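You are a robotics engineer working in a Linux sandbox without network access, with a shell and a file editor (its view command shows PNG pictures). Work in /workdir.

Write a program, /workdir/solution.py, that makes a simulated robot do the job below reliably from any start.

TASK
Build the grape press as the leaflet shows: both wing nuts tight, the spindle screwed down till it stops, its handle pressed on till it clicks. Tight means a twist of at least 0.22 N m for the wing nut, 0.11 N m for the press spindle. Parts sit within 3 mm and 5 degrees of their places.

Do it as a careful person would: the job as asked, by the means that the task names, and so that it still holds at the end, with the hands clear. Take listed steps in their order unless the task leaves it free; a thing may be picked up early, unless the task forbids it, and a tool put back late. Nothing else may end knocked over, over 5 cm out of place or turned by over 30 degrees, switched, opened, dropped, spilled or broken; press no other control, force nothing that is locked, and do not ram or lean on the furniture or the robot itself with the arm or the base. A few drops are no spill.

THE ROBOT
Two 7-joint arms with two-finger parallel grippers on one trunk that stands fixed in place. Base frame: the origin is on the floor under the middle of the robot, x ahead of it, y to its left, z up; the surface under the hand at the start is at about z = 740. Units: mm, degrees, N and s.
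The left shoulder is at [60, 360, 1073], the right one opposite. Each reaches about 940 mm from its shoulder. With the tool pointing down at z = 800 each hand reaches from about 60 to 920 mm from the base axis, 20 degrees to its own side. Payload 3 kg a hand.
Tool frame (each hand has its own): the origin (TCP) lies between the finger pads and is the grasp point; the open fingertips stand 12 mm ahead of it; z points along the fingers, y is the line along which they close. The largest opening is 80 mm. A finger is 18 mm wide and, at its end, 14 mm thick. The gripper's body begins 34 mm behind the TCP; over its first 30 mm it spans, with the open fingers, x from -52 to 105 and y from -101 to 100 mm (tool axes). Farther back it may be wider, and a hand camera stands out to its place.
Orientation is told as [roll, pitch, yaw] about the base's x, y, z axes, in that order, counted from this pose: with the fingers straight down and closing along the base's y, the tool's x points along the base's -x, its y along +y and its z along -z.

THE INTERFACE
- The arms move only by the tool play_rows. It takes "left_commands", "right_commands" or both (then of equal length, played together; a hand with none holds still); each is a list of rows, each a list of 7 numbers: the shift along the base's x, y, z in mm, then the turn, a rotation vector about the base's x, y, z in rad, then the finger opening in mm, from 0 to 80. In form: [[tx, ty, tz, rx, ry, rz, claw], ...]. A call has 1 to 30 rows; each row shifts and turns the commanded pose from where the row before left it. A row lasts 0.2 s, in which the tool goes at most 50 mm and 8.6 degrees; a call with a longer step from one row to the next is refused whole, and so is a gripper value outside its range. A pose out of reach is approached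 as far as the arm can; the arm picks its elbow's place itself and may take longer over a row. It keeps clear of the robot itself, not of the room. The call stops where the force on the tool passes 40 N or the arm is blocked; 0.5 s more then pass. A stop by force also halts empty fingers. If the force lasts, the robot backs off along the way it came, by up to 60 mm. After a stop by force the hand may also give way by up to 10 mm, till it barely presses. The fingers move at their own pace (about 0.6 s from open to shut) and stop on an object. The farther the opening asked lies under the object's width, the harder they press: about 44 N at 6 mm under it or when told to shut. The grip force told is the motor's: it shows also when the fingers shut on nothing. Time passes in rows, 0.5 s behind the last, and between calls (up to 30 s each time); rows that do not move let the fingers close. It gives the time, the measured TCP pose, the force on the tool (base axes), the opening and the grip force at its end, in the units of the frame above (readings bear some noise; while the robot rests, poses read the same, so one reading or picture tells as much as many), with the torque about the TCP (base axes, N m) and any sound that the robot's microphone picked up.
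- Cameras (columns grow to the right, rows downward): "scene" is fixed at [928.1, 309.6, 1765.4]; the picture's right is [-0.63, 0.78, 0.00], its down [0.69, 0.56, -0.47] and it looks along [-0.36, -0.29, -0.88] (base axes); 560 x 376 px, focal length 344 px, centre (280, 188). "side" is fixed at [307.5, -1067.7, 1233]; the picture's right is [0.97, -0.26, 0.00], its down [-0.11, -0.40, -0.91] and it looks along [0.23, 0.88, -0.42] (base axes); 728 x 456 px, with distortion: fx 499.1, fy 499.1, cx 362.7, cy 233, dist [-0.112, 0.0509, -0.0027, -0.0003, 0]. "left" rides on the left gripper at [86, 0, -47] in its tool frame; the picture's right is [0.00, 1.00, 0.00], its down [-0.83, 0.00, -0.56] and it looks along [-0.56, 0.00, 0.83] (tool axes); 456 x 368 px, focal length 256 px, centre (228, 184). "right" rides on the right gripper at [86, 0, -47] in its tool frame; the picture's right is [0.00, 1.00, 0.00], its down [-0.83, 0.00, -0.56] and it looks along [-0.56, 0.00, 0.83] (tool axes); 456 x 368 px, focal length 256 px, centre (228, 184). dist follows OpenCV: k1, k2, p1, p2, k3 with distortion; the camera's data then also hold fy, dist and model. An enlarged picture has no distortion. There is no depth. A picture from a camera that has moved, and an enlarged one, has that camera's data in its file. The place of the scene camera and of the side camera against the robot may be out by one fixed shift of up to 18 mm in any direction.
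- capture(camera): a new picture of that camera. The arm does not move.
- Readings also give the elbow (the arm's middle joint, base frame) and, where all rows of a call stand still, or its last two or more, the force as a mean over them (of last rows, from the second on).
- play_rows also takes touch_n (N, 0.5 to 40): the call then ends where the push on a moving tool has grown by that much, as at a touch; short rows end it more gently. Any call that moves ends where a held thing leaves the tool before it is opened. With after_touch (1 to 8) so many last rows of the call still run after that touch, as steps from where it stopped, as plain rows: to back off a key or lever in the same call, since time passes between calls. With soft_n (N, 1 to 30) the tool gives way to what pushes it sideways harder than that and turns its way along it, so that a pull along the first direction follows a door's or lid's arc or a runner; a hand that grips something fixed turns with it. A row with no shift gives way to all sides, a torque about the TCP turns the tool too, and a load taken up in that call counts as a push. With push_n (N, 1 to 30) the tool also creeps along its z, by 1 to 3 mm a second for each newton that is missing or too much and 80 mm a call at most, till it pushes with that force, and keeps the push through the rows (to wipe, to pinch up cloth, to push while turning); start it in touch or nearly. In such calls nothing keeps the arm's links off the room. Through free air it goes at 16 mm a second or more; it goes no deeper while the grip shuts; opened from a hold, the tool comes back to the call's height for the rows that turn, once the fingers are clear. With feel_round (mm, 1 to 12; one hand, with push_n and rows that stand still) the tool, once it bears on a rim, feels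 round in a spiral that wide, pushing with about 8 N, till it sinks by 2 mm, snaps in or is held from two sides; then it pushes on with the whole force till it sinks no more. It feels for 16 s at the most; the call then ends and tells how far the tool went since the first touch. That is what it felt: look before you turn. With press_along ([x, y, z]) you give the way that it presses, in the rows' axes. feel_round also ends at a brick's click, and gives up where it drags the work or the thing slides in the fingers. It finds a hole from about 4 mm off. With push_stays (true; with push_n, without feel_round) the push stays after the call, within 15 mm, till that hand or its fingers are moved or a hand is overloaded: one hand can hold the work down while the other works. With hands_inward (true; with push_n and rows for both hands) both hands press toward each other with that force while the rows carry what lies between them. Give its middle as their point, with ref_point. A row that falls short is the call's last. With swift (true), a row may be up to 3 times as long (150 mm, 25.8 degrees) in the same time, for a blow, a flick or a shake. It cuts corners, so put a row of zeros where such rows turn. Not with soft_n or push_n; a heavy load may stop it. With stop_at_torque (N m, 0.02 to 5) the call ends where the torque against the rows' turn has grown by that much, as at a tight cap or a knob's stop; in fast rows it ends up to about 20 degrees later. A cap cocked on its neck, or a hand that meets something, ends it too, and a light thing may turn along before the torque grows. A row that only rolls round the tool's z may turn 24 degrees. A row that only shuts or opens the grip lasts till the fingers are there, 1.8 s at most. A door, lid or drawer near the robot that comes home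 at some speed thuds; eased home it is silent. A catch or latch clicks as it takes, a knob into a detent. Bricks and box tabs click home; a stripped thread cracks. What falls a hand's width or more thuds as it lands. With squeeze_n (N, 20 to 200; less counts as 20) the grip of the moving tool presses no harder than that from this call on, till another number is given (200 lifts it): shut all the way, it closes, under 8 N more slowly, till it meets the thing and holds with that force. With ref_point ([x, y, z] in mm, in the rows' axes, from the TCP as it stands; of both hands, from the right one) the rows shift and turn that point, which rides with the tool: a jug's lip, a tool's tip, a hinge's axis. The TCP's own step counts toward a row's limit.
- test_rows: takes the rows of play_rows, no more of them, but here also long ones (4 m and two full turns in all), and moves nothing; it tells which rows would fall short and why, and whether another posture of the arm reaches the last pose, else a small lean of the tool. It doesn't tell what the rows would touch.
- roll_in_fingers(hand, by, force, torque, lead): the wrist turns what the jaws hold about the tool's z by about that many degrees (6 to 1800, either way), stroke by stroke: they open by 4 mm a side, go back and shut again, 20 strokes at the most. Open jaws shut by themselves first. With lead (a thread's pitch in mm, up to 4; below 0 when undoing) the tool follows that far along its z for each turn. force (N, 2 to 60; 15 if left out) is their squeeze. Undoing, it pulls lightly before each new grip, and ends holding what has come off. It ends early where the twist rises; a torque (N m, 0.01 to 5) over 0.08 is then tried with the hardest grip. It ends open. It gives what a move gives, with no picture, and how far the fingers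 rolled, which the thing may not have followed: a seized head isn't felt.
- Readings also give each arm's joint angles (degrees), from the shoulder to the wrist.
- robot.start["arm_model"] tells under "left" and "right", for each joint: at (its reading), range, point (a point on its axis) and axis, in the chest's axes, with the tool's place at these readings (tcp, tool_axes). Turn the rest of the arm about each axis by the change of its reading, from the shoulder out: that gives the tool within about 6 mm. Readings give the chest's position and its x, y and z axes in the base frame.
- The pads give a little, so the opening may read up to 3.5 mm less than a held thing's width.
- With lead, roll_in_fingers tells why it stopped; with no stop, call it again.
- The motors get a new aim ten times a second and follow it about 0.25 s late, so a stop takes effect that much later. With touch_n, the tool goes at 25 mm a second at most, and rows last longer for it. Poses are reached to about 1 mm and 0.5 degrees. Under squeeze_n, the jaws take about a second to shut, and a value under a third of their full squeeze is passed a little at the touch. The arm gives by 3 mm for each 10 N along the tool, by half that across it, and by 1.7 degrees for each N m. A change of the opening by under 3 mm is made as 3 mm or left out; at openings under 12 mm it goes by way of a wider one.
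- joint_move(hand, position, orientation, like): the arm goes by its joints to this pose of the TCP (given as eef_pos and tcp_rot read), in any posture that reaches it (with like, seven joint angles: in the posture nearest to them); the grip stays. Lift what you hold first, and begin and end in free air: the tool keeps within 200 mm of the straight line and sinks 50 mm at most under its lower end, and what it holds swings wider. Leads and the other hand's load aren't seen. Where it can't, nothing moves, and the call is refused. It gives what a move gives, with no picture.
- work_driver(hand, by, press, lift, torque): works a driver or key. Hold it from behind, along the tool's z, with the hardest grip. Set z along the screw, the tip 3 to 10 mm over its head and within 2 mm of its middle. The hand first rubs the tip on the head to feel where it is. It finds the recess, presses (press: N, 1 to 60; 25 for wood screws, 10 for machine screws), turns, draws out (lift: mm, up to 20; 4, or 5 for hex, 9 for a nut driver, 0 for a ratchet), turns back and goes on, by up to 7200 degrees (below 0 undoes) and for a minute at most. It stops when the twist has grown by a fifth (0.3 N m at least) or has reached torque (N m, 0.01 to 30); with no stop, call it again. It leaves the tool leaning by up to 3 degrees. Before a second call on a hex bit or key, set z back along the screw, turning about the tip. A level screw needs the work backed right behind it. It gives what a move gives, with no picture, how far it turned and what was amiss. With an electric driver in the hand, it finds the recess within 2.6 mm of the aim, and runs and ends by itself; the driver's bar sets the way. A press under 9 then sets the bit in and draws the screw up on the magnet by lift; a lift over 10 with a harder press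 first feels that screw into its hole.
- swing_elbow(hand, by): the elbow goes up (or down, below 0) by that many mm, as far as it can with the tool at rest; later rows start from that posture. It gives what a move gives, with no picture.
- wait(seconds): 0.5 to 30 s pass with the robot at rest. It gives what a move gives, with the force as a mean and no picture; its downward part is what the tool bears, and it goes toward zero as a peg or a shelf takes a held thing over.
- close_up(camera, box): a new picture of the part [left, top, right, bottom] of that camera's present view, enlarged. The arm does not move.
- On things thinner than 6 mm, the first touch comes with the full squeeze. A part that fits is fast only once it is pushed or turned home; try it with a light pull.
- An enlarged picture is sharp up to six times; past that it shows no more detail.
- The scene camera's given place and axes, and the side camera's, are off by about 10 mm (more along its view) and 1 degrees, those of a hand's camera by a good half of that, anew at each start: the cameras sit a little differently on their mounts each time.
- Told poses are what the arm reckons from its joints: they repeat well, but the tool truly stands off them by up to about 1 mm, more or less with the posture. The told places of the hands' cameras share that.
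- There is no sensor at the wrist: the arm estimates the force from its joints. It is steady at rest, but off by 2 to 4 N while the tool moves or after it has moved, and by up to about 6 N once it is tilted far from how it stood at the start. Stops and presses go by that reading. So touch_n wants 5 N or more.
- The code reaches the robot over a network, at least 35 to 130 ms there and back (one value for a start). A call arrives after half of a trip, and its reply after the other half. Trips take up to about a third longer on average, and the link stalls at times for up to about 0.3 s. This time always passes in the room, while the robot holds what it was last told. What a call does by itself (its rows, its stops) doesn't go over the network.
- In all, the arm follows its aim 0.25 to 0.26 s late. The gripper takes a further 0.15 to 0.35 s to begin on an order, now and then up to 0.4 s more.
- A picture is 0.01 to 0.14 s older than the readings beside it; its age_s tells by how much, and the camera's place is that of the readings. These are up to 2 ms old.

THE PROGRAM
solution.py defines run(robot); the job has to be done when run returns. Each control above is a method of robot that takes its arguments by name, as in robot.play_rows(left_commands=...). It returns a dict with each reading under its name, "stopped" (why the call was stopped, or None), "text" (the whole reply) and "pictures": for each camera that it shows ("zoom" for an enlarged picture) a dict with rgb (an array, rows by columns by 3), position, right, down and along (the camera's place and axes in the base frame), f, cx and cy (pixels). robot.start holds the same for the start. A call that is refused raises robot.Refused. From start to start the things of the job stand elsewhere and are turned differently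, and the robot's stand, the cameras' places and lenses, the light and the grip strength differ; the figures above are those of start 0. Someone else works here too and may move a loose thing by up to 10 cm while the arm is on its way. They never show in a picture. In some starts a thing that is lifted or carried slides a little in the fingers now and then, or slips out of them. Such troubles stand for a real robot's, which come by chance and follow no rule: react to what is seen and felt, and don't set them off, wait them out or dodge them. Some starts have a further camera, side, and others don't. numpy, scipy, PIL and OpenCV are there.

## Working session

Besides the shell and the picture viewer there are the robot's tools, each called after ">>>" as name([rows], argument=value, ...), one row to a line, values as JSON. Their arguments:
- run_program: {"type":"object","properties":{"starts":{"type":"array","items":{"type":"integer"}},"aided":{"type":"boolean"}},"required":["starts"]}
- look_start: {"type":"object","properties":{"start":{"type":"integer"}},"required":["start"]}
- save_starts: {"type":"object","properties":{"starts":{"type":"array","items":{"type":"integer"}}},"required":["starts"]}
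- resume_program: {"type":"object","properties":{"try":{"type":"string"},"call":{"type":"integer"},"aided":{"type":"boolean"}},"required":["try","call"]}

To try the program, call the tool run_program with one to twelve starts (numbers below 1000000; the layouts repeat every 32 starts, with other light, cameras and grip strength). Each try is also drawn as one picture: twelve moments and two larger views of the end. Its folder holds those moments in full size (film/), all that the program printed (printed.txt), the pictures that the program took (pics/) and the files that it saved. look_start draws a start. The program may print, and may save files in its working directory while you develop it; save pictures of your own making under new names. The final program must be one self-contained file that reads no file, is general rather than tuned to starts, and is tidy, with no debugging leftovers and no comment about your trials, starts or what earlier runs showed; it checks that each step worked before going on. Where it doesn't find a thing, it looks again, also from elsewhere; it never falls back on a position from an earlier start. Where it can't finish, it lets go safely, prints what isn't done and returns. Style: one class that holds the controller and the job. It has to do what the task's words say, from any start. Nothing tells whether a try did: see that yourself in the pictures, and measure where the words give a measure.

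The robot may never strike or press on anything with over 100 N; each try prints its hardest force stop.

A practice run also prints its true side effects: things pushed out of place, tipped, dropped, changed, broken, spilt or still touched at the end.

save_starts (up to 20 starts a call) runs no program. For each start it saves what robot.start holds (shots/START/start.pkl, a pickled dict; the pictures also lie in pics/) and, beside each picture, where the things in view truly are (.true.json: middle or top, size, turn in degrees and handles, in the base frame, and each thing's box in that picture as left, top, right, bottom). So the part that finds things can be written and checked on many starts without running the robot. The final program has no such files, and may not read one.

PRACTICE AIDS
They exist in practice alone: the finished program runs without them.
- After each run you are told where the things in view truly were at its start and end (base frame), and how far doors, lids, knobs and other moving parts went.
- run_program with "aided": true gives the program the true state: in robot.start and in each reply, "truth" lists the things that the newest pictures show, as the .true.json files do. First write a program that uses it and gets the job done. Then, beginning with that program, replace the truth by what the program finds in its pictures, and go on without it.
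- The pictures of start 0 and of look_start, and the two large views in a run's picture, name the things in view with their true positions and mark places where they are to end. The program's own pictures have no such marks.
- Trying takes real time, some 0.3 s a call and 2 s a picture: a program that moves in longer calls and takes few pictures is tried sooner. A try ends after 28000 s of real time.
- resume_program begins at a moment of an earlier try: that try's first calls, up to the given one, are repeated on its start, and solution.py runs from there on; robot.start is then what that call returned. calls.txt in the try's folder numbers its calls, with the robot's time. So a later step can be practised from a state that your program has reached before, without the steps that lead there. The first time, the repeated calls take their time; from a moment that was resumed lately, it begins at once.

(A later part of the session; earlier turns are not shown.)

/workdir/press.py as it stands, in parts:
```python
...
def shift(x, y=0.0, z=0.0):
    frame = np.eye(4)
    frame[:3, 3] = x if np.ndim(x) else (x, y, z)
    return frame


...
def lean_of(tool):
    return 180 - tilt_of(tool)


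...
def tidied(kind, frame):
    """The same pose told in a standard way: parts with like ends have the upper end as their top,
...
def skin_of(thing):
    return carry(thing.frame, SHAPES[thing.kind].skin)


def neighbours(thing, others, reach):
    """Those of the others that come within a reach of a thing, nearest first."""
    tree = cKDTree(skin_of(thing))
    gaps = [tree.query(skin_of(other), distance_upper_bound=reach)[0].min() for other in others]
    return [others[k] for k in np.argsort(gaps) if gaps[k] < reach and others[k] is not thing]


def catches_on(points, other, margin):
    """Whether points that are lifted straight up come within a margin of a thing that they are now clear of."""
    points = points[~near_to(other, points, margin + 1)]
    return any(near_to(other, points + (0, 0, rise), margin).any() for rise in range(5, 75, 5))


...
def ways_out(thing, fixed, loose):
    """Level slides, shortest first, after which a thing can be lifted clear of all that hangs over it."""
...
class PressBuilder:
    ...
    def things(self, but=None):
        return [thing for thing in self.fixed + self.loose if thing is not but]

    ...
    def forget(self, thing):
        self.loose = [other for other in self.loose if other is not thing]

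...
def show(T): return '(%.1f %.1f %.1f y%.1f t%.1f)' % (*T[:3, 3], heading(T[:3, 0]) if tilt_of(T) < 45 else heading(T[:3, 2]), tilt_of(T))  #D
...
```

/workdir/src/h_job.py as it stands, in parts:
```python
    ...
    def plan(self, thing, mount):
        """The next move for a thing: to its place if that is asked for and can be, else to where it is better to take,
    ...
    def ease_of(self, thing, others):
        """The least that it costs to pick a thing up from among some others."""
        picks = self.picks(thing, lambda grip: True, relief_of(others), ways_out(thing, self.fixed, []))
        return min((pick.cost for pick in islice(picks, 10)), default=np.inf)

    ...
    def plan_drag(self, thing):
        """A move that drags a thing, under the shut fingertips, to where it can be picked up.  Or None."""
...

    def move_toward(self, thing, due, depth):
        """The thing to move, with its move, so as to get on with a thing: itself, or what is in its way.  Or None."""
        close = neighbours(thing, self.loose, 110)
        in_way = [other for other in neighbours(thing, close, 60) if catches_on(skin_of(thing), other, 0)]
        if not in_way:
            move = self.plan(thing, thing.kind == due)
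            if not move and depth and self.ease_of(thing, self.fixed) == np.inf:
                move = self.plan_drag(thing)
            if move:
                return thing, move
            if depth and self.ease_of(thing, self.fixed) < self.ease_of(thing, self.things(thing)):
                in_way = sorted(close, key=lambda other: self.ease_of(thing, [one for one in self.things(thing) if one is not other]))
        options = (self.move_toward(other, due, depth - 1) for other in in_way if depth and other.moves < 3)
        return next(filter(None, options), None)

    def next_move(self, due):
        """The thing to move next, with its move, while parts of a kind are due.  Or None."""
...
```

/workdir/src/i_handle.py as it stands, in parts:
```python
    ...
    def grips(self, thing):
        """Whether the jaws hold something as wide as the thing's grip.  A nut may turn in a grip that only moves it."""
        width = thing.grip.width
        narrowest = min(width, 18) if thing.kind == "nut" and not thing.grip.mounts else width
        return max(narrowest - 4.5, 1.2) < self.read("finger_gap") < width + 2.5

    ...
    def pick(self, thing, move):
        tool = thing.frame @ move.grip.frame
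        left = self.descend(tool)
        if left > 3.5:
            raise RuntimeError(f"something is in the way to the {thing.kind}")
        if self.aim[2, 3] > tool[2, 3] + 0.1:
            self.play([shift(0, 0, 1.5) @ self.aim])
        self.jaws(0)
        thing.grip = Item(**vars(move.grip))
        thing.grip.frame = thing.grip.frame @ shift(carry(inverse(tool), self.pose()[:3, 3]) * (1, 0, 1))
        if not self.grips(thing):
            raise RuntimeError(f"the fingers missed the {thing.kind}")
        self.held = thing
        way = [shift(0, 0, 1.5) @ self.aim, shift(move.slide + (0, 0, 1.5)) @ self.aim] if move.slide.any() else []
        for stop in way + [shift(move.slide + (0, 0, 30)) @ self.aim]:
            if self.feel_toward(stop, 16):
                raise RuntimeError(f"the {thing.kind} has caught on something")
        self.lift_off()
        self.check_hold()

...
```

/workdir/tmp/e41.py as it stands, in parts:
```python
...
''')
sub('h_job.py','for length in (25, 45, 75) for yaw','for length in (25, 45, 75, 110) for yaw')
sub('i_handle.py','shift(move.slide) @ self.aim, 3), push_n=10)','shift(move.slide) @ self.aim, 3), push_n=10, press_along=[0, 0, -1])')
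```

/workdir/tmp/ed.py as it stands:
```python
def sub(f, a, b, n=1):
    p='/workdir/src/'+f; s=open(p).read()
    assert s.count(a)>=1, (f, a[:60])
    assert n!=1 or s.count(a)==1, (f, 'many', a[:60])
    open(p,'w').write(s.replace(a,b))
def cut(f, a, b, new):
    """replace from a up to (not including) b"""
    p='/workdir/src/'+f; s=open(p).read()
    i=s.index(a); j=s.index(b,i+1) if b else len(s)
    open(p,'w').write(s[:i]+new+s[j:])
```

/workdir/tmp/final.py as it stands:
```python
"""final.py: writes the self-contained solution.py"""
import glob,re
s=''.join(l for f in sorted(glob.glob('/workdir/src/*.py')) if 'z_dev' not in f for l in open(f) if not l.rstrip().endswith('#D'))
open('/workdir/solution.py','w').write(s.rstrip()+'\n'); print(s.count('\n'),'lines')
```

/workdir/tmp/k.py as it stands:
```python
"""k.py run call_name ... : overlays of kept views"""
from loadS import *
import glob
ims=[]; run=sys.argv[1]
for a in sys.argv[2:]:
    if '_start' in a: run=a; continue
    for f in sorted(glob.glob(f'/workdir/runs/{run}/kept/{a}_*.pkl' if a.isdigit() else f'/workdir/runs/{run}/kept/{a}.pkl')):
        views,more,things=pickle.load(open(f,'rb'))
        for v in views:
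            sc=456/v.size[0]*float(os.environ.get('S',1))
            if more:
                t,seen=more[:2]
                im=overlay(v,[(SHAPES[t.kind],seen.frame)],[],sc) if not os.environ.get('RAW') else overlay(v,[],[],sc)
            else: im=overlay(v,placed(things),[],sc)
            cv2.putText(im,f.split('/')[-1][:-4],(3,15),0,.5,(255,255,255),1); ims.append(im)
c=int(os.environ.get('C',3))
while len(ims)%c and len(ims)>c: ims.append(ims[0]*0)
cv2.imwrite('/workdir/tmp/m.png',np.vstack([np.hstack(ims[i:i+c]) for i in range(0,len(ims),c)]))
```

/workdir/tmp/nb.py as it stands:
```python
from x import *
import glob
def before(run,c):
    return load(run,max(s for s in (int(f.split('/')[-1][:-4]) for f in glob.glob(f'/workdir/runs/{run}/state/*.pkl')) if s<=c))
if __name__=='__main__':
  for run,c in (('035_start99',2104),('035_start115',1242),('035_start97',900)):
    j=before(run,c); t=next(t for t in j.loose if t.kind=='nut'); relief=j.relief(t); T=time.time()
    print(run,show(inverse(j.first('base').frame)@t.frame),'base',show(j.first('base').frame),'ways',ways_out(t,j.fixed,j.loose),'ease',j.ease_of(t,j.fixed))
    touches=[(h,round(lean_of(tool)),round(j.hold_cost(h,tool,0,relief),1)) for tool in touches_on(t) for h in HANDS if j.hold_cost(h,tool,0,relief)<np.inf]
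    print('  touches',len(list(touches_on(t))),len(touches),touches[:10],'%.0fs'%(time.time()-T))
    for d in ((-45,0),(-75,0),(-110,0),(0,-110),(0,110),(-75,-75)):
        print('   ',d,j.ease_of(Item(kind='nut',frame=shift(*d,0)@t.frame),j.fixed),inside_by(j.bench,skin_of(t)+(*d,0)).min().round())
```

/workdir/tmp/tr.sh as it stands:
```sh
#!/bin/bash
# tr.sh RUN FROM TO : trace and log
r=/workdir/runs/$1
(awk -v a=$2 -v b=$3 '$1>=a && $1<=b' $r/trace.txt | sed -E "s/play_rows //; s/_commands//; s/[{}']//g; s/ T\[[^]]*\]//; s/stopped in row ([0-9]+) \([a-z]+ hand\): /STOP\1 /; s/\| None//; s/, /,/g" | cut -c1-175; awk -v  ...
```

```bash
cd /workdir; cp tmp/solution_033.py solution.py; for s in 85 87 89 93; do echo "## $s"; grep -n -E "DROP|TROUBLE|CRASH|DRAG|gone|found|inspect" runs/037_start$s/log.txt | cut -d: -f2- | awk -v s=$s 'BEGIN{on=0} /DROP/{n++; last=NR} {L[NR]=$0} END{for(i=last;i<=NR && i<last+13;i++) print substr(L[i],1,150); print "... total",NR-last}'; done
```

```text
## 85
944 1339 DROP nut from (72.0 -98.5 177.0 y29.0 t8.7)
947 1343 TROUBLE dropped for practice @move_part>move_part
1136 1498 found nut (948.9 96.8 747.4 y-27.2 t98.2) 0.64 free
1139 1509 inspect nut 0.75 (948.9 96.8 747.4 y-27.2 t98.2) -> (948.3 97.1 746.4 y-27.1 t94.7) 1 free
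1139 1509 TROUBLE no nut can be picked up @move_part>step
1158 1526 found nut (948.3 97.6 748.9 y-29.6 t97.1) 0.66 
1164 1541 inspect nut 0.70 (948.3 97.6 748.9 y-29.6 t97.1) -> (948.4 97.1 748.9 y-27.2 t97.1) 1 
1164 1541 TROUBLE no nut can be picked up @move_part>step
1183 1557 found nut (948.2 97.1 748.8 y-26.5 t97.6) 0.72 free
1190 1573 inspect nut 0.74 (948.2 97.1 748.8 y-26.5 t97.6) -> (948.6 96.7 746.2 y-27.1 t93.9) 1 free
1190 1573 TROUBLE no nut can be picked up @move_part>step
1209 1590 found nut (948.1 97.6 748.9 y-29.5 t97.1) 0.64 
1215 1606 inspect nut 0.69 (948.1 97.6 748.9 y-29.5 t97.1) -> (948.3 97.2 748.9 y-27.2 t97.1) 1 
... total 64
## 87
1322 1810 DROP handle from (-141.3 -82.3 131.6 y148.9 t8.7)
1325 1814 TROUBLE dropped for practice @move_part>move_part
... total 1
## 89
268 320 DROP stave from (-140.3 122.9 117.5 y-74.6 t9.9)
271 324 TROUBLE dropped for practice @move_part>move_part
466 496 found stave (493.6 135.3 762.4 y-74.8 t93.9) 0.41 free
566 682 inspect stave 0.65 (681.6 175.3 740.0 y65.0 t0.0) -> (681.7 175.7 741.3 y64.7 t0.2) 3 free
623 778 inspect stave 0.39 (493.6 135.3 762.4 y-74.8 t93.9) -> (493.9 134.3 763.9 y-74.6 t94.6) 3 free
623 778 TROUBLE the stave is not where it was @move_part>move_part
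850 980 found stave (496.4 118.8 766.1 y-69.6 t95.2) 0.40 free
862 1022 inspect stave 0.49 (496.4 118.8 766.1 y-69.6 t95.2) -> (520.4 44.1 755.6 y107.6 t82.5) 3 free
862 1022 plan stave (520.4 44.1 755.6 y107.6 t82.5) right lean 50 slide [-19.  16.   0.] DRAG
1047 1193 found stave (496.2 127.4 760.0 y-79.0 t91.9) 0.43 free
1056 1223 inspect stave 0.70 (496.2 127.4 760.0 y-79.0 t91.9) -> (493.5 131.0 772.5 y-76.1 t107.6) 3 free
1056 1223 TROUBLE no stave can be picked up @move_part>step
1263 1404 found stave (496.5 129.9 760.1 y-79.1 t94.4) 0.41 free
... total 77
## 93
730 1004 DROP hoop from (90.6 -78.1 158.8 y168.2 t11.2)
733 1009 TROUBLE dropped for practice @move_part>move_part
765 1030 found hoop (737.4 43.6 759.6 y101.2 t19.1) 0.71 free
780 1057 inspect hoop 0.68 (737.4 43.6 759.6 y101.2 t19.1) -> (737.1 43.4 760.0 y101.5 t19.2) 3 free
780 1057 TROUBLE no hoop can be picked up @move_part>step
811 1081 found hoop (737.3 43.7 759.4 y115.3 t19.0) 0.70 free
820 1099 inspect hoop 0.72 (737.3 43.7 759.4 y115.3 t19.0) -> (736.9 43.5 759.8 y114.6 t19.0) 3 free
820 1099 TROUBLE no hoop can be picked up @move_part>step
854 1127 found hoop (737.2 43.6 759.6 y115.5 t19.1) 0.69 free
863 1145 inspect hoop 0.72 (737.2 43.6 759.6 y115.5 t19.1) -> (737.0 43.4 759.8 y114.9 t19.0) 3 free
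863 1145 TROUBLE no hoop can be picked up @move_part>step
897 1172 found hoop (737.4 43.6 759.6 y115.6 t19.0) 0.68 free
906 1193 inspect hoop 0.71 (737.4 43.6 759.6 y115.6 t19.0) -> (736.9 43.4 759.5 y112.7 t19.0) 3 free
... total 32
```

```bash
cd /workdir; awk '$1>=906' runs/037_start93/log.txt | grep -v -E "found|inspect|no hoop" | cut -c1-170 | tail -22; grep -c TROUBLE runs/037_start93/log.txt; grep TROUBLE runs/037_start93/log.txt | cut -d' ' -f3- | cut -c1-70 | sort | uniq -c; echo; grep -E "TROUBLE|plan|MOUNT" runs/037_start89/log.txt | cut -d' ' -f3- | cut -c1-50 | sort | uniq -c | sort -rn | head -8; grep -h "force\b.*40\|leant" runs/037_start{92,103}/log.txt | cut -c1-200; grep -c leant runs/037*/text.txt | grep -v ":0"
```

```text
1388 1695 TROUBLE the fingers missed the hoop @move_part>move_part
1435 1733 plan hoop (753.8 404.0 740.0 y29.8 t0.0) left lean 8 slide [0. 0. 0.] w8 /8 to (637.9 150.7 861.0 y-90.0 t0.0) cost 59
1438 1740 confirm hoop 0.60 d[-0.5 -0.0 0.0|0.0 0.0 -0.0] far 0.59 d[-0.5 -0.0 0.0|0.0 0.0 -0.8]
1441 1746 TROUBLE the fingers missed the hoop @move_part>move_part
1479 1775 plan hoop (753.3 404.0 740.0 y29.8 t0.0) left lean 15 slide [0. 0. 0.] w8 /15 to (637.9 150.7 861.0 y90.0 t0.0) cost 60
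1482 1780 confirm hoop 0.56 d[0.5 0.3 0.0|0.0 0.0 -0.5] far 0.55 d[0.5 0.3 0.0|0.0 0.0 3.7]
1485 1786 TROUBLE the fingers missed the hoop @move_part>move_part
1517 1807 plan hoop (753.8 404.3 740.0 y29.3 t0.0) left lean 15 slide [0. 0. 0.] w8 /15 to (637.9 150.7 861.0 y90.0 t0.0) cost 63
1519 1812 confirm hoop 0.78 d[-0.4 -0.4 0.0|0.0 0.0 0.0] far 0.78 d[-0.4 -0.4 0.0|0.0 0.0 0.0]
1522 1818 TROUBLE the fingers missed the hoop @move_part>move_part
1554 1838 plan hoop (753.4 403.8 740.0 y29.3 t0.0) left lean 8 slide [0. 0. 0.] w8 /8 to (637.9 150.7 861.0 y-90.0 t0.0) cost 64
1557 1843 confirm hoop 0.73 d[0.6 0.4 0.0|0.0 0.0 0.0] far 0.73 d[0.6 0.4 0.0|0.0 0.0 0.0]
1560 1849 TROUBLE the fingers missed the hoop @move_part>move_part
1592 1872 plan hoop (754.0 404.2 740.0 y29.3 t0.0) left lean 15 slide [0. 0. 0.] w8 /15 to (637.9 150.7 861.0 y90.0 t0.0) cost 67
1595 1877 confirm hoop 0.71 d[-0.2 -0.2 0.0|0.0 0.0 0.0] far 0.70 d[-0.2 -0.2 0.0|0.0 0.0 0.0]
1598 1883 TROUBLE the fingers missed the hoop @move_part>move_part
1630 1904 plan hoop (753.8 404.1 740.0 y29.3 t0.0) left lean 8 slide [0. 0. 0.] w8 /8 to (637.9 150.7 861.0 y-90.0 t0.0) cost 77
1633 1911 confirm hoop 0.62 d[-0.5 0.0 0.0|0.0 0.0 -0.1] far 0.60 d[-0.5 0.0 0.0|0.0 0.0 -1.1]
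1636 1917 TROUBLE the fingers missed the hoop @move_part>move_part
1674 1946 plan hoop (753.3 404.1 740.0 y29.3 t0.0) left lean 15 slide [0. 0. 0.] w8 /15 to (637.9 150.7 861.0 y90.0 t0.0) cost 81
1677 1951 confirm hoop 0.53 d[0.7 -0.0 0.0|0.0 0.0 -0.1] far 0.53 d[0.7 -0.0 0.0|0.0 0.0 -0.5]
1680 1957 TROUBLE the fingers missed the hoop @move_part>move_part
25
      3 TROUBLE dropped for practice @move_part>move_part
      3 TROUBLE no hoop can be picked up @move_part>step
     19 TROUBLE the fingers missed the hoop @move_part>move_part

     22 TROUBLE no stave can be picked up @move_part>step
      7 MOUNTED stave
      2 TROUBLE the stave is not where it was @move_part>m
      1 plan stave (764.7 188.2 740.0 y56.7 t0.0) left lea
      1 plan stave (684.8 387.2 740.0 y-3.2 t0.0) left lea
      1 plan stave (681.7 175.7 741.3 y64.7 t0.2) left lea
      1 plan stave (681.6 175.3 740.0 y65.0 t0.0) left lea
      1 plan stave (627.7 385.2 740.0 y62.2 t0.0) left lea
```

```bash
cd /workdir; sed -n '/^def search_grid/,$p' src/d_detect.py | sed -n '14,200p'
```

```text
    def score():
        spots = points @ turns.as_matrix().transpose(0, 2, 1) + places[:, None]
        return grid_values(grid, spots) @ weights - 0.03 * np.maximum(BENCH_Z - spots[:, :len(probes.inner), 2].min(axis=1), 0)

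    best = np.argsort(-score())[:16 if rest is None else 6]
    for spread in (1.0, 0.8, 0.6, 0.4, 0.3, 0.2, 0.1):
        change = spread * dice.normal(size=(len(best), 14, 6)) * (1 if rest is None else (1, 1, 0, 0, 0, 1))
        change[:, 0] = 0
        change, parents = change.reshape(-1, 6), np.repeat(best, 14)
        places, turns = places[parents] + 1.6 * grid.pitch * change[:, :3], Rotation.from_rotvec(0.25 * change[:, 3:]) * turns[parents]
        scores = score()
        best = scores.reshape(-1, 14).argmax(axis=1) + 14 * np.arange(len(best))
    results = []
    for k in sorted(best, key=lambda k: -scores[k]):
        frame = shift(places[k]) @ spin(turns[k].as_rotvec()) @ shift(-body.middle)
        if all(depth_in(body, carry(inverse(other) @ frame, probes.inner)).min() < -1.3 * grid.pitch for other, _ in results):
            results.append((frame, scores[k]))
    return results[:3]


def best_views(views, points, count):
    """The views that show some points most finely."""
    def fineness(view):
        pixels, depths = project(view, points)
        return np.mean(view.f / depths * (in_picture(view, pixels) & unhidden(view, points, view.screens)))
    ranks = [fineness(view) for view in views]
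    return [views[k] for k in np.argsort(ranks)[::-1][:count] if ranks[k] > 0]


def placed(things, but=None):
    return [(SHAPES[thing.kind], thing.frame) for thing in things if thing is not but]


def middle_of(thing):
    return carry(thing.frame, SHAPES[thing.kind].middle)


def near_to(thing, points, margin):
    """Which points lie in a thing or within a margin of it."""
    body = SHAPES[thing.kind]
    near = (points - middle_of(thing)) ** 2 @ np.ones(3) < (body.radius + margin) ** 2
    for part in np.array_split(np.flatnonzero(near), near.sum() // 2000 + 1):
        near[part] = depth_in(body, carry(inverse(thing.frame), points[part])) > -margin
    return near


def prove(views, thing, reach, others, most=500):
    """The thing fitted to the edges of the views, with a score for how well they bear it out."""
    body, free = SHAPES[thing.kind], not thing.resting
    swivel = np.clip(35 * reach / body.radius, 1, 14)
    found = fit(views, body, thing.frame, freedom(reach / 2, reach / 2 * free, swivel, swivel * free), reach, others, most=most)
    return Item(kind=thing.kind, frame=found.frame, resting=thing.resting, score=found.score * min(1.0, found.length / body.radius / 6))


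def merit(thing):
    """The score, with credit for a plain rest and for explaining much, and less for lying in the bench or on its head."""
    body = SHAPES[thing.kind]
    sunk = max(0, BENCH_Z - 4 - carry(thing.frame, body.corners)[:, 2].min())
    upset = thing.kind in ("beam", "handle") and tilt_of(thing.frame) > 150
    return thing.score + 0.06 * thing.resting + 0.1 * np.log(body.radius) - 0.05 * sunk - 0.07 * upset


def settled(thing):
    """The thing as it would rest on the bench, on the side that faces it most."""
    soles = probes_of(thing.kind).soles @ thing.frame[:3, :3].T
    frame = nudged(thing.frame, np.r_[0, 0, 0, np.cross(soles[soles[:, 2].argmin()], (0, 0, -1))], middle_of(thing))
    return Item(kind=thing.kind, frame=shift(0, 0, BENCH_Z - carry(frame, SHAPES[thing.kind].corners)[:, 2].min()) @ frame, resting=True)


def lookalikes(thing):
    """Other ways in which a thing could lie and look nearly the same."""
    def about(axis, height, angle=180):
        return shift(0, 0, height) @ turn(axis, angle) @ shift(0, 0, -height)

    changes = {"stave": [about("y", height) for height in (47.5, 39.5, 55.5)],
               "beam": [about("x", 9), *[shift(step) @ about("x", 9, angle) for step in (-14, -7, 7, 14) for angle in (0, 180)]],
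               "nut": [turn("z", yaw) for yaw in range(30, 180, 30)],
               "spindle": [*[shift(0, 0, step) for step in (-6, -3, 3, 6)], *[about("y", -57, angle) for angle in (-10, -5, 5, 10)]],
               "handle": [about("x", 11.7)]}.get(thing.kind, [])
    others = [Item(kind=thing.kind, frame=thing.frame @ change, resting=False) for change in changes]
    if thing.resting:
        propped = [Item(kind=thing.kind, frame=shift(0, 0, RACK_FLOOR * (thing.kind == "stave")) @ other.frame, resting=False)
                   for other in [thing, *others[:1]]]
        return [settled(other) for other in others] + propped
    rest = settled(thing)
    return others + [rest] * bool(gap_between(rest.frame, thing.frame) < 8)


def guesses_at(grid, kinds, seeds):
    """Likely things through the seeds, best first."""
    guesses = [Item(kind=kind, frame=frame, resting=rest is not None, score=score) for kind in kinds
               for rest in [*probes_of(kind).rests, *[None] * (kind not in FIXTURES)]
               for frame, score in search_grid(grid, kind, seeds, rest)]
    guesses.sort(key=lambda guess: -merit(guess) - 0.1 * (tilt_of(guess.frame) < 1))
    return [guess for guess in guesses if guess.score > max(0.15, 0.6 * guesses[0].score)][:10]


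def identify(views, grid, kinds, seeds, others, strictness):
    """The thing that explains some seeds of the grid best, or None."""
    proofs = []
    for guess in guesses_at(grid, kinds, seeds):
        near = best_views(views, carry(guess.frame, probes_of(guess.kind).inner[:12]), 8)
        proofs.append((prove(near[::2], guess, 2.2 * grid.pitch, others, 120), near))
        if len(proofs) > 3 and max(proof.score for proof, _ in proofs) < 0.1:
            break
    proofs = sorted((entry for entry in proofs if entry[0].score > 0.15), key=lambda entry: -merit(entry[0]))[:3]
    proofs = [prove(near, thing, 4, others, 250) for proof, near in proofs for thing in [proof, *lookalikes(proof)]]
    return max((proof for proof in proofs if proof.score > strictness * PROOF[proof.kind]), key=merit, default=None)


def find_things(views, wanted, known, bench, low, high, strictness=1.0):
    """Looks for the wanted kinds (a list, with repeats) in a box that holds the known things too."""
    found, wanted, pitch = [], list(wanted), 3
    for paint in sorted({SHAPES[kind].solids[0].paint for kind in wanted}):
        grid = paint_grid(views, paint, placed(known + found), bench, low, high, pitch)
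        cells = np.argwhere(grid.cells > 0.2)
        points = grid.origin + pitch * cells[:, ::-1]
        for thing in known + found:
            grid.cells[tuple(cells[near_to(thing, points, 2)].T)] = 0
        seeds = (ndimage.uniform_filter(grid.cells, 3) - 0.25 * ndimage.uniform_filter(grid.cells, 15))[tuple(cells.T)]
        misses = 0
        while misses < 12 and seeds.max(initial=0) > 0.2:
            kinds = sorted({kind for kind in wanted if SHAPES[kind].solids[0].paint == paint})
            if not kinds:
                break
            seed = points[seeds.argmax()]
            around = np.linalg.norm(points - seed, axis=1) < 1.5 * pitch
            thing = identify(views, grid, kinds, points[around & (seeds > 0.5 * seeds.max())], placed(known + found), strictness)
            seeds[np.linalg.norm(points - seed, axis=1) < 7 * pitch] = 0
            if thing:
                found.append(thing)
                wanted.remove(thing.kind)
                grid.cells[tuple(cells[near_to(thing, points, 4)].T)] = 0
                seeds[near_to(thing, points, 14)] = 0
            else:
                misses += 1
    return found
```

```bash
cd /workdir/tmp; export OMP_NUM_THREADS=1; S=0.8 python k.py 037_start89 1056 >/dev/null 2>&1; ls ../runs/037_start89/kept | grep -E "^(105|106)" | head -3; grep -E "inspect stave|found stave" ../runs/037_start89/log.txt | tail -12 | cut -c1-140
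```

```text
1056_inspect.pkl
4082 4188 found stave (496.3 127.2 759.6 y-78.9 t91.7) 0.42 free
4097 4233 inspect stave 0.69 (496.3 127.2 759.6 y-78.9 t91.7) -> (493.7 131.2 772.8 y-76.1 t107.6) 3 free
4271 4381 found stave (496.4 127.6 760.1 y-79.0 t91.7) 0.43 free
4283 4413 inspect stave 0.77 (496.4 127.6 760.1 y-79.0 t91.7) -> (493.6 131.0 771.2 y-76.1 t107.3) 3 free
4483 4576 found stave (495.2 129.8 763.6 y-78.2 t97.3) 0.47 free
4501 4617 inspect stave 0.73 (495.2 129.8 763.6 y-78.2 t97.3) -> (493.7 131.2 772.5 y-76.1 t107.6) 3 free
4675 4758 found stave (496.2 128.3 760.9 y-78.7 t94.2) 0.44 free
4684 4783 inspect stave 0.78 (496.2 128.3 760.9 y-78.7 t94.2) -> (493.7 131.2 770.7 y-76.3 t106.9) 3 free
4851 4914 found stave (496.2 127.7 760.1 y-78.9 t92.6) 0.43 free
4863 4945 inspect stave 0.73 (496.2 127.7 760.1 y-78.9 t92.6) -> (493.6 131.2 772.0 y-76.2 t107.3) 3 free
5067 5116 found stave (496.8 126.8 758.5 y-79.3 t90.2) 0.42 free
5079 5150 inspect stave 0.73 (496.8 126.8 758.5 y-79.3 t90.2) -> (493.5 131.0 770.8 y-76.3 t106.9) 3 free
```

View /workdir/tmp/m.png

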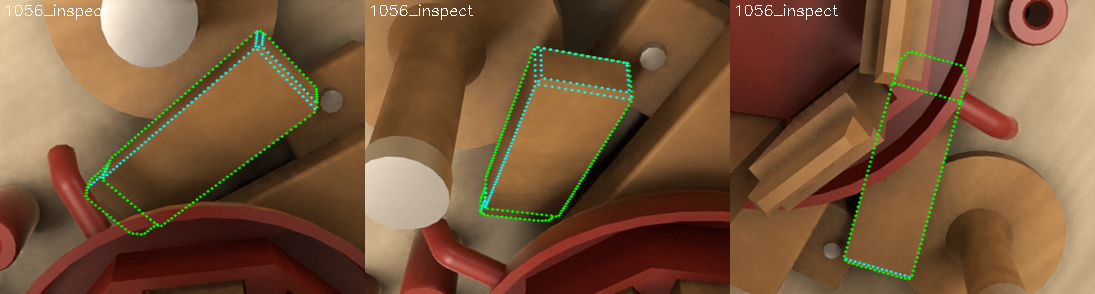

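```bash
cd /workdir/tmp; export OMP_NUM_THREADS=1; python - <<'E'
from ed import *
sub('h_job.py','''    def move_toward(self, thing, due, depth):
        """The thing to move, with its move, so as to get on with a thing: itself, or what is in its way.  Or None."""
        close = neighbours(thing, self.loose, 110)
''','''    def move_toward(self, thing, due, depth, stuck=None):
        """The thing to move, with its move, so as to get on with a thing: itself, or what is in its way.  Or None.
        A part that is stuck, and waits for this move, does not count as in the way."""
        close = [other for other in neighbours(thing, self.loose, 110) if other is not stuck]
''')
sub('h_job.py','self.move_toward(other, due, depth - 1) for','self.move_toward(other, due, depth - 1, thing) for')
sub('i_handle.py','''        if not self.grips(thing):
            raise RuntimeError(f"the fingers missed the {thing.kind}")
        self.held = thing
''','''        if not self.grips(thing):
            if thing.moves > 1:
                self.forget(thing)
            raise RuntimeError(f"the fingers missed the {thing.kind}")
        self.held = thing
''')
E
cd ..; python -c "import dev"; cd tmp; cat > nb4.py <<'E'
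from nb import *
j=before('037_start89',4283); t=next(t for t in j.loose if t.kind=='stave'); print(show(t.frame)); T=time.time()
print('ways',ways_out(t,j.fixed,j.loose),'ease fixed',j.ease_of(t,j.fixed),'all',j.ease_of(t,j.things(t)),[(o.kind,catches_on(skin_of(t),o,0),catches_on(skin_of(o),t,0),o.moves) for o in neighbours(t,j.loose,110)])
for _ in range(4):
    o=j.next_move('stave')
    if not o: print('NONE'); break
    thing,m=o; thing.moves+=1; print(thing.kind,m.hand,round(lean_of(thing.frame@m.grip.frame)),m.slide.round(),m.seat and show(m.goal),'%.0fs'%(time.time()-T))
    if m.seat is None: thing.frame=shift(m.slide)@thing.frame
    elif m.seat.place is not None: break
    else: thing.frame=tidied(thing.kind,m.goal); thing.resting=True
    thing.shut_in=None
E
timeout 500 python nb4.py
```

```text
(493.6 131.0 771.2 y-76.1 t107.3)
ways [] ease fixed inf all inf [('ram', False, True, 0), ('sleeve', False, False, 0), ('sleeve', False, False, 0)]
NONE
```

```bash
cd /workdir/tmp; export OMP_NUM_THREADS=1; python - <<'E'
from ed import *
cut('h_job.py','''            move = self.plan(thing, thing.kind == due)
            if not move and depth''','''        options = (self.move_toward(other''','''            move = self.plan(thing, thing.kind == due)
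            alone = self.ease_of(thing, self.fixed) if depth and not move else 0
            if alone == np.inf:
                move = self.plan_drag(thing)
            if move:
                return thing, move
            if depth and (alone == np.inf or alone < self.ease_of(thing, self.things(thing))):
                in_way = sorted(close, key=lambda other: self.ease_of(thing, [one for one in self.things(thing) if one is not other]))
''')
E
cd ..; python -c "import dev"; cd tmp; timeout 560 python nb4.py | tail -5
```

```text
ways [] ease fixed inf all inf [('ram', False, True, 0), ('sleeve', False, False, 0), ('sleeve', False, False, 0)]
ram right 0 [0. 0. 0.] (650.7 -452.8 740.0 y0.0 t0.0) 6s
stave left 0 [-57.  48.   0.] None 7s
stave right 14 [0. 0. 0.] (449.4 -86.7 747.0 y-120.0 t90.0) 9s
stave left 37 [0. 0. 0.] (700.7 272.2 740.0 y0.0 t0.0) 10s
```

```bash
cd /workdir; for s in 92 103; do c=$(grep -E "force (on|passed|limit)|40 N|too high|overload" runs/037_start$s/trace.txt | head -1 | cut -d' ' -f1); echo "## $s $c"; [ -n "$c" ] && tmp/tr.sh 037_start$s $((c-5)) $((c+2)) | cut -c1-200; done; cut -d'|' -f3 runs/037_start{92,103}/trace.txt | sed -E 's/[0-9.]+/N/g' | cut -c1-90 | sort | uniq -c
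```

```text
## 92 388
383 463.2 left: 2 | [618.0,45.4,883.1] [0.1,-7.3,22.3] F[0.3,-0.2,0.5] gap 13.9 J[51,30,-22,110,8,38,49] 
385.5   >> 385 463 hold stave 0.77 len 143 d[0.5 -0.1 0.2|-0.2 0.2 -0.0] gap 13.9
386.5   >> 386 463 seat base 0.76 len 1063 d[-0.4 -0.4 0.5|0.0 0.0 -0.1]
387 464.2 left: 1 | [617.8,45.5,883.0] [-0.3,-7.5,22.4] F[0.3,-0.8,0.3] gap 13.9 J[51,30,-22,111,8,37,48] 
388 465.8 left: 8,touch_n: 14 | [617.9,45.7,871.5] [-0.3,-7.5,22.4] F[0.3,0.4,0.7] gap 13.9 J[51,31,-22,111,8,36,48] | STOP3 the force on the tool changed by as much as was as
388.5   >> 388 466 put stave d[0.6 -0.2 18.2|-0.3 0.1 0.0] F [0.3 0.4 0.7]
389 467.7 left: 6,touch_n: 14 | [617.9,45.8,852.6] [-0.2,-7.5,22.4] F[-3.1,1.2,5.3] gap 13.9 J[50,33,-21,111,9,34,48] 
389.5   >> 389 468 put stave d[0.6 -0.1 -0.7|-0.2 0.1 0.1] F [-3.1  1.2  5.3]
390 468.5 left: 1 | [617.9,45.9,852.6] [-0.3,-7.5,22.4] F[-1.4,0.2,1.4] gap 13.9 J[50,33,-21,111,9,34,48] 
## 103 491
486.5   >> 486 632 inspect stave 0.78 (438.9 264.5 747.0 y4.0 t90.0) -> (439.0 264.1 747.0 y4.0 t90.0) 3 
486.5   >> 486 632 plan stave (439.0 264.1 747.0 y4.0 t90.0) left lean 0 slide [0. 0. 0.] w30 /0 to (651.3 506.9 747.0 y90.0 t90.0) cost 42
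487 636.3 left: 7 | [440.8,264.1,852.0] [0.0,0.0,-175.9] F[-0.1,-1.8,0.4] gap 37.7 J[10,1,5,158,0,21,-162] 
489.5   >> 489 636 confirm stave 0.76 d[-0.1 0.2 -0.0|0.0 0.0 0.0] far 0.76 d[-0.1 0.2 0.0|0.0 0.0 0.0]
490 641.7 left: 14,touch_n: 8 | [441.1,263.8,752.4] [0.0,0.0,-175.9] F[-2.8,-1.4,4.5] gap 37.7 J[12,22,1,154,-6,4,-157] 
491 643.0 left: 1 | [441.0,263.8,752.4] [0.0,0.0,-175.9] F[-0.8,-0.8,-1.2] gap 29.2 J[12,22,1,154,-6,4,-157] | STOP1 the force on the tool passed its limit at 40 N (the readin
492 645.3 left: 7,touch_n: 16 | [440.9,263.8,782.5] [0.0,0.0,-175.9] F[-1.7,0.3,-2.7] gap 29.2 J[10,16,3,156,-6,9,-158] 
493 647.5 left: 8 | [441.3,263.9,854.3] [0.0,0.0,-175.9] F[-1.0,-1.5,-0.9] gap 29.2 J[7,1,7,158,0,22,-162] 
   2105  None
     10  stopped in row N (left hand): the force on the tool changed by as much as was asked; the 
      2  stopped in row N (left hand): the force on the tool passed its limit at N N (the readings
      2  stopped in row N (left hand): the held thing left the tool; the commanded pose is now the
      5  stopped in row N (left hand): the torque grew by the amount asked; the commanded pose is 
      1  stopped in row N (right hand): it sank and bears again, or is held from two sides; the co
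      5  stopped in row N (right hand): the force on the tool changed by as much as was asked; the
      1  stopped in row N (right hand): the held thing left the tool; the commanded pose is now th
      8  stopped in row N (right hand): the torque grew by the amount asked; the commanded pose is
```

```bash
cd /workdir; export OMP_NUM_THREADS=1; python -c "import dev"; python tmp/final.py; python tmp/unused.py; python -c "import solution; print('imports')"; grep -n -E "#D|open\(|pickle|truth|self\.note\(|self\.keep|trace" solution.py; awk 'length>145' solution.py | wc -l; cp solution.py tmp/solution_038.py; rm -rf tmp/src_bak_038; cp -r src tmp/src_bak_038; diff tmp/solution_033.py solution.py | grep -c '^>'
```

```text
2150 lines
unused def __init__
longest 145 24
[]
imports
0
41
```

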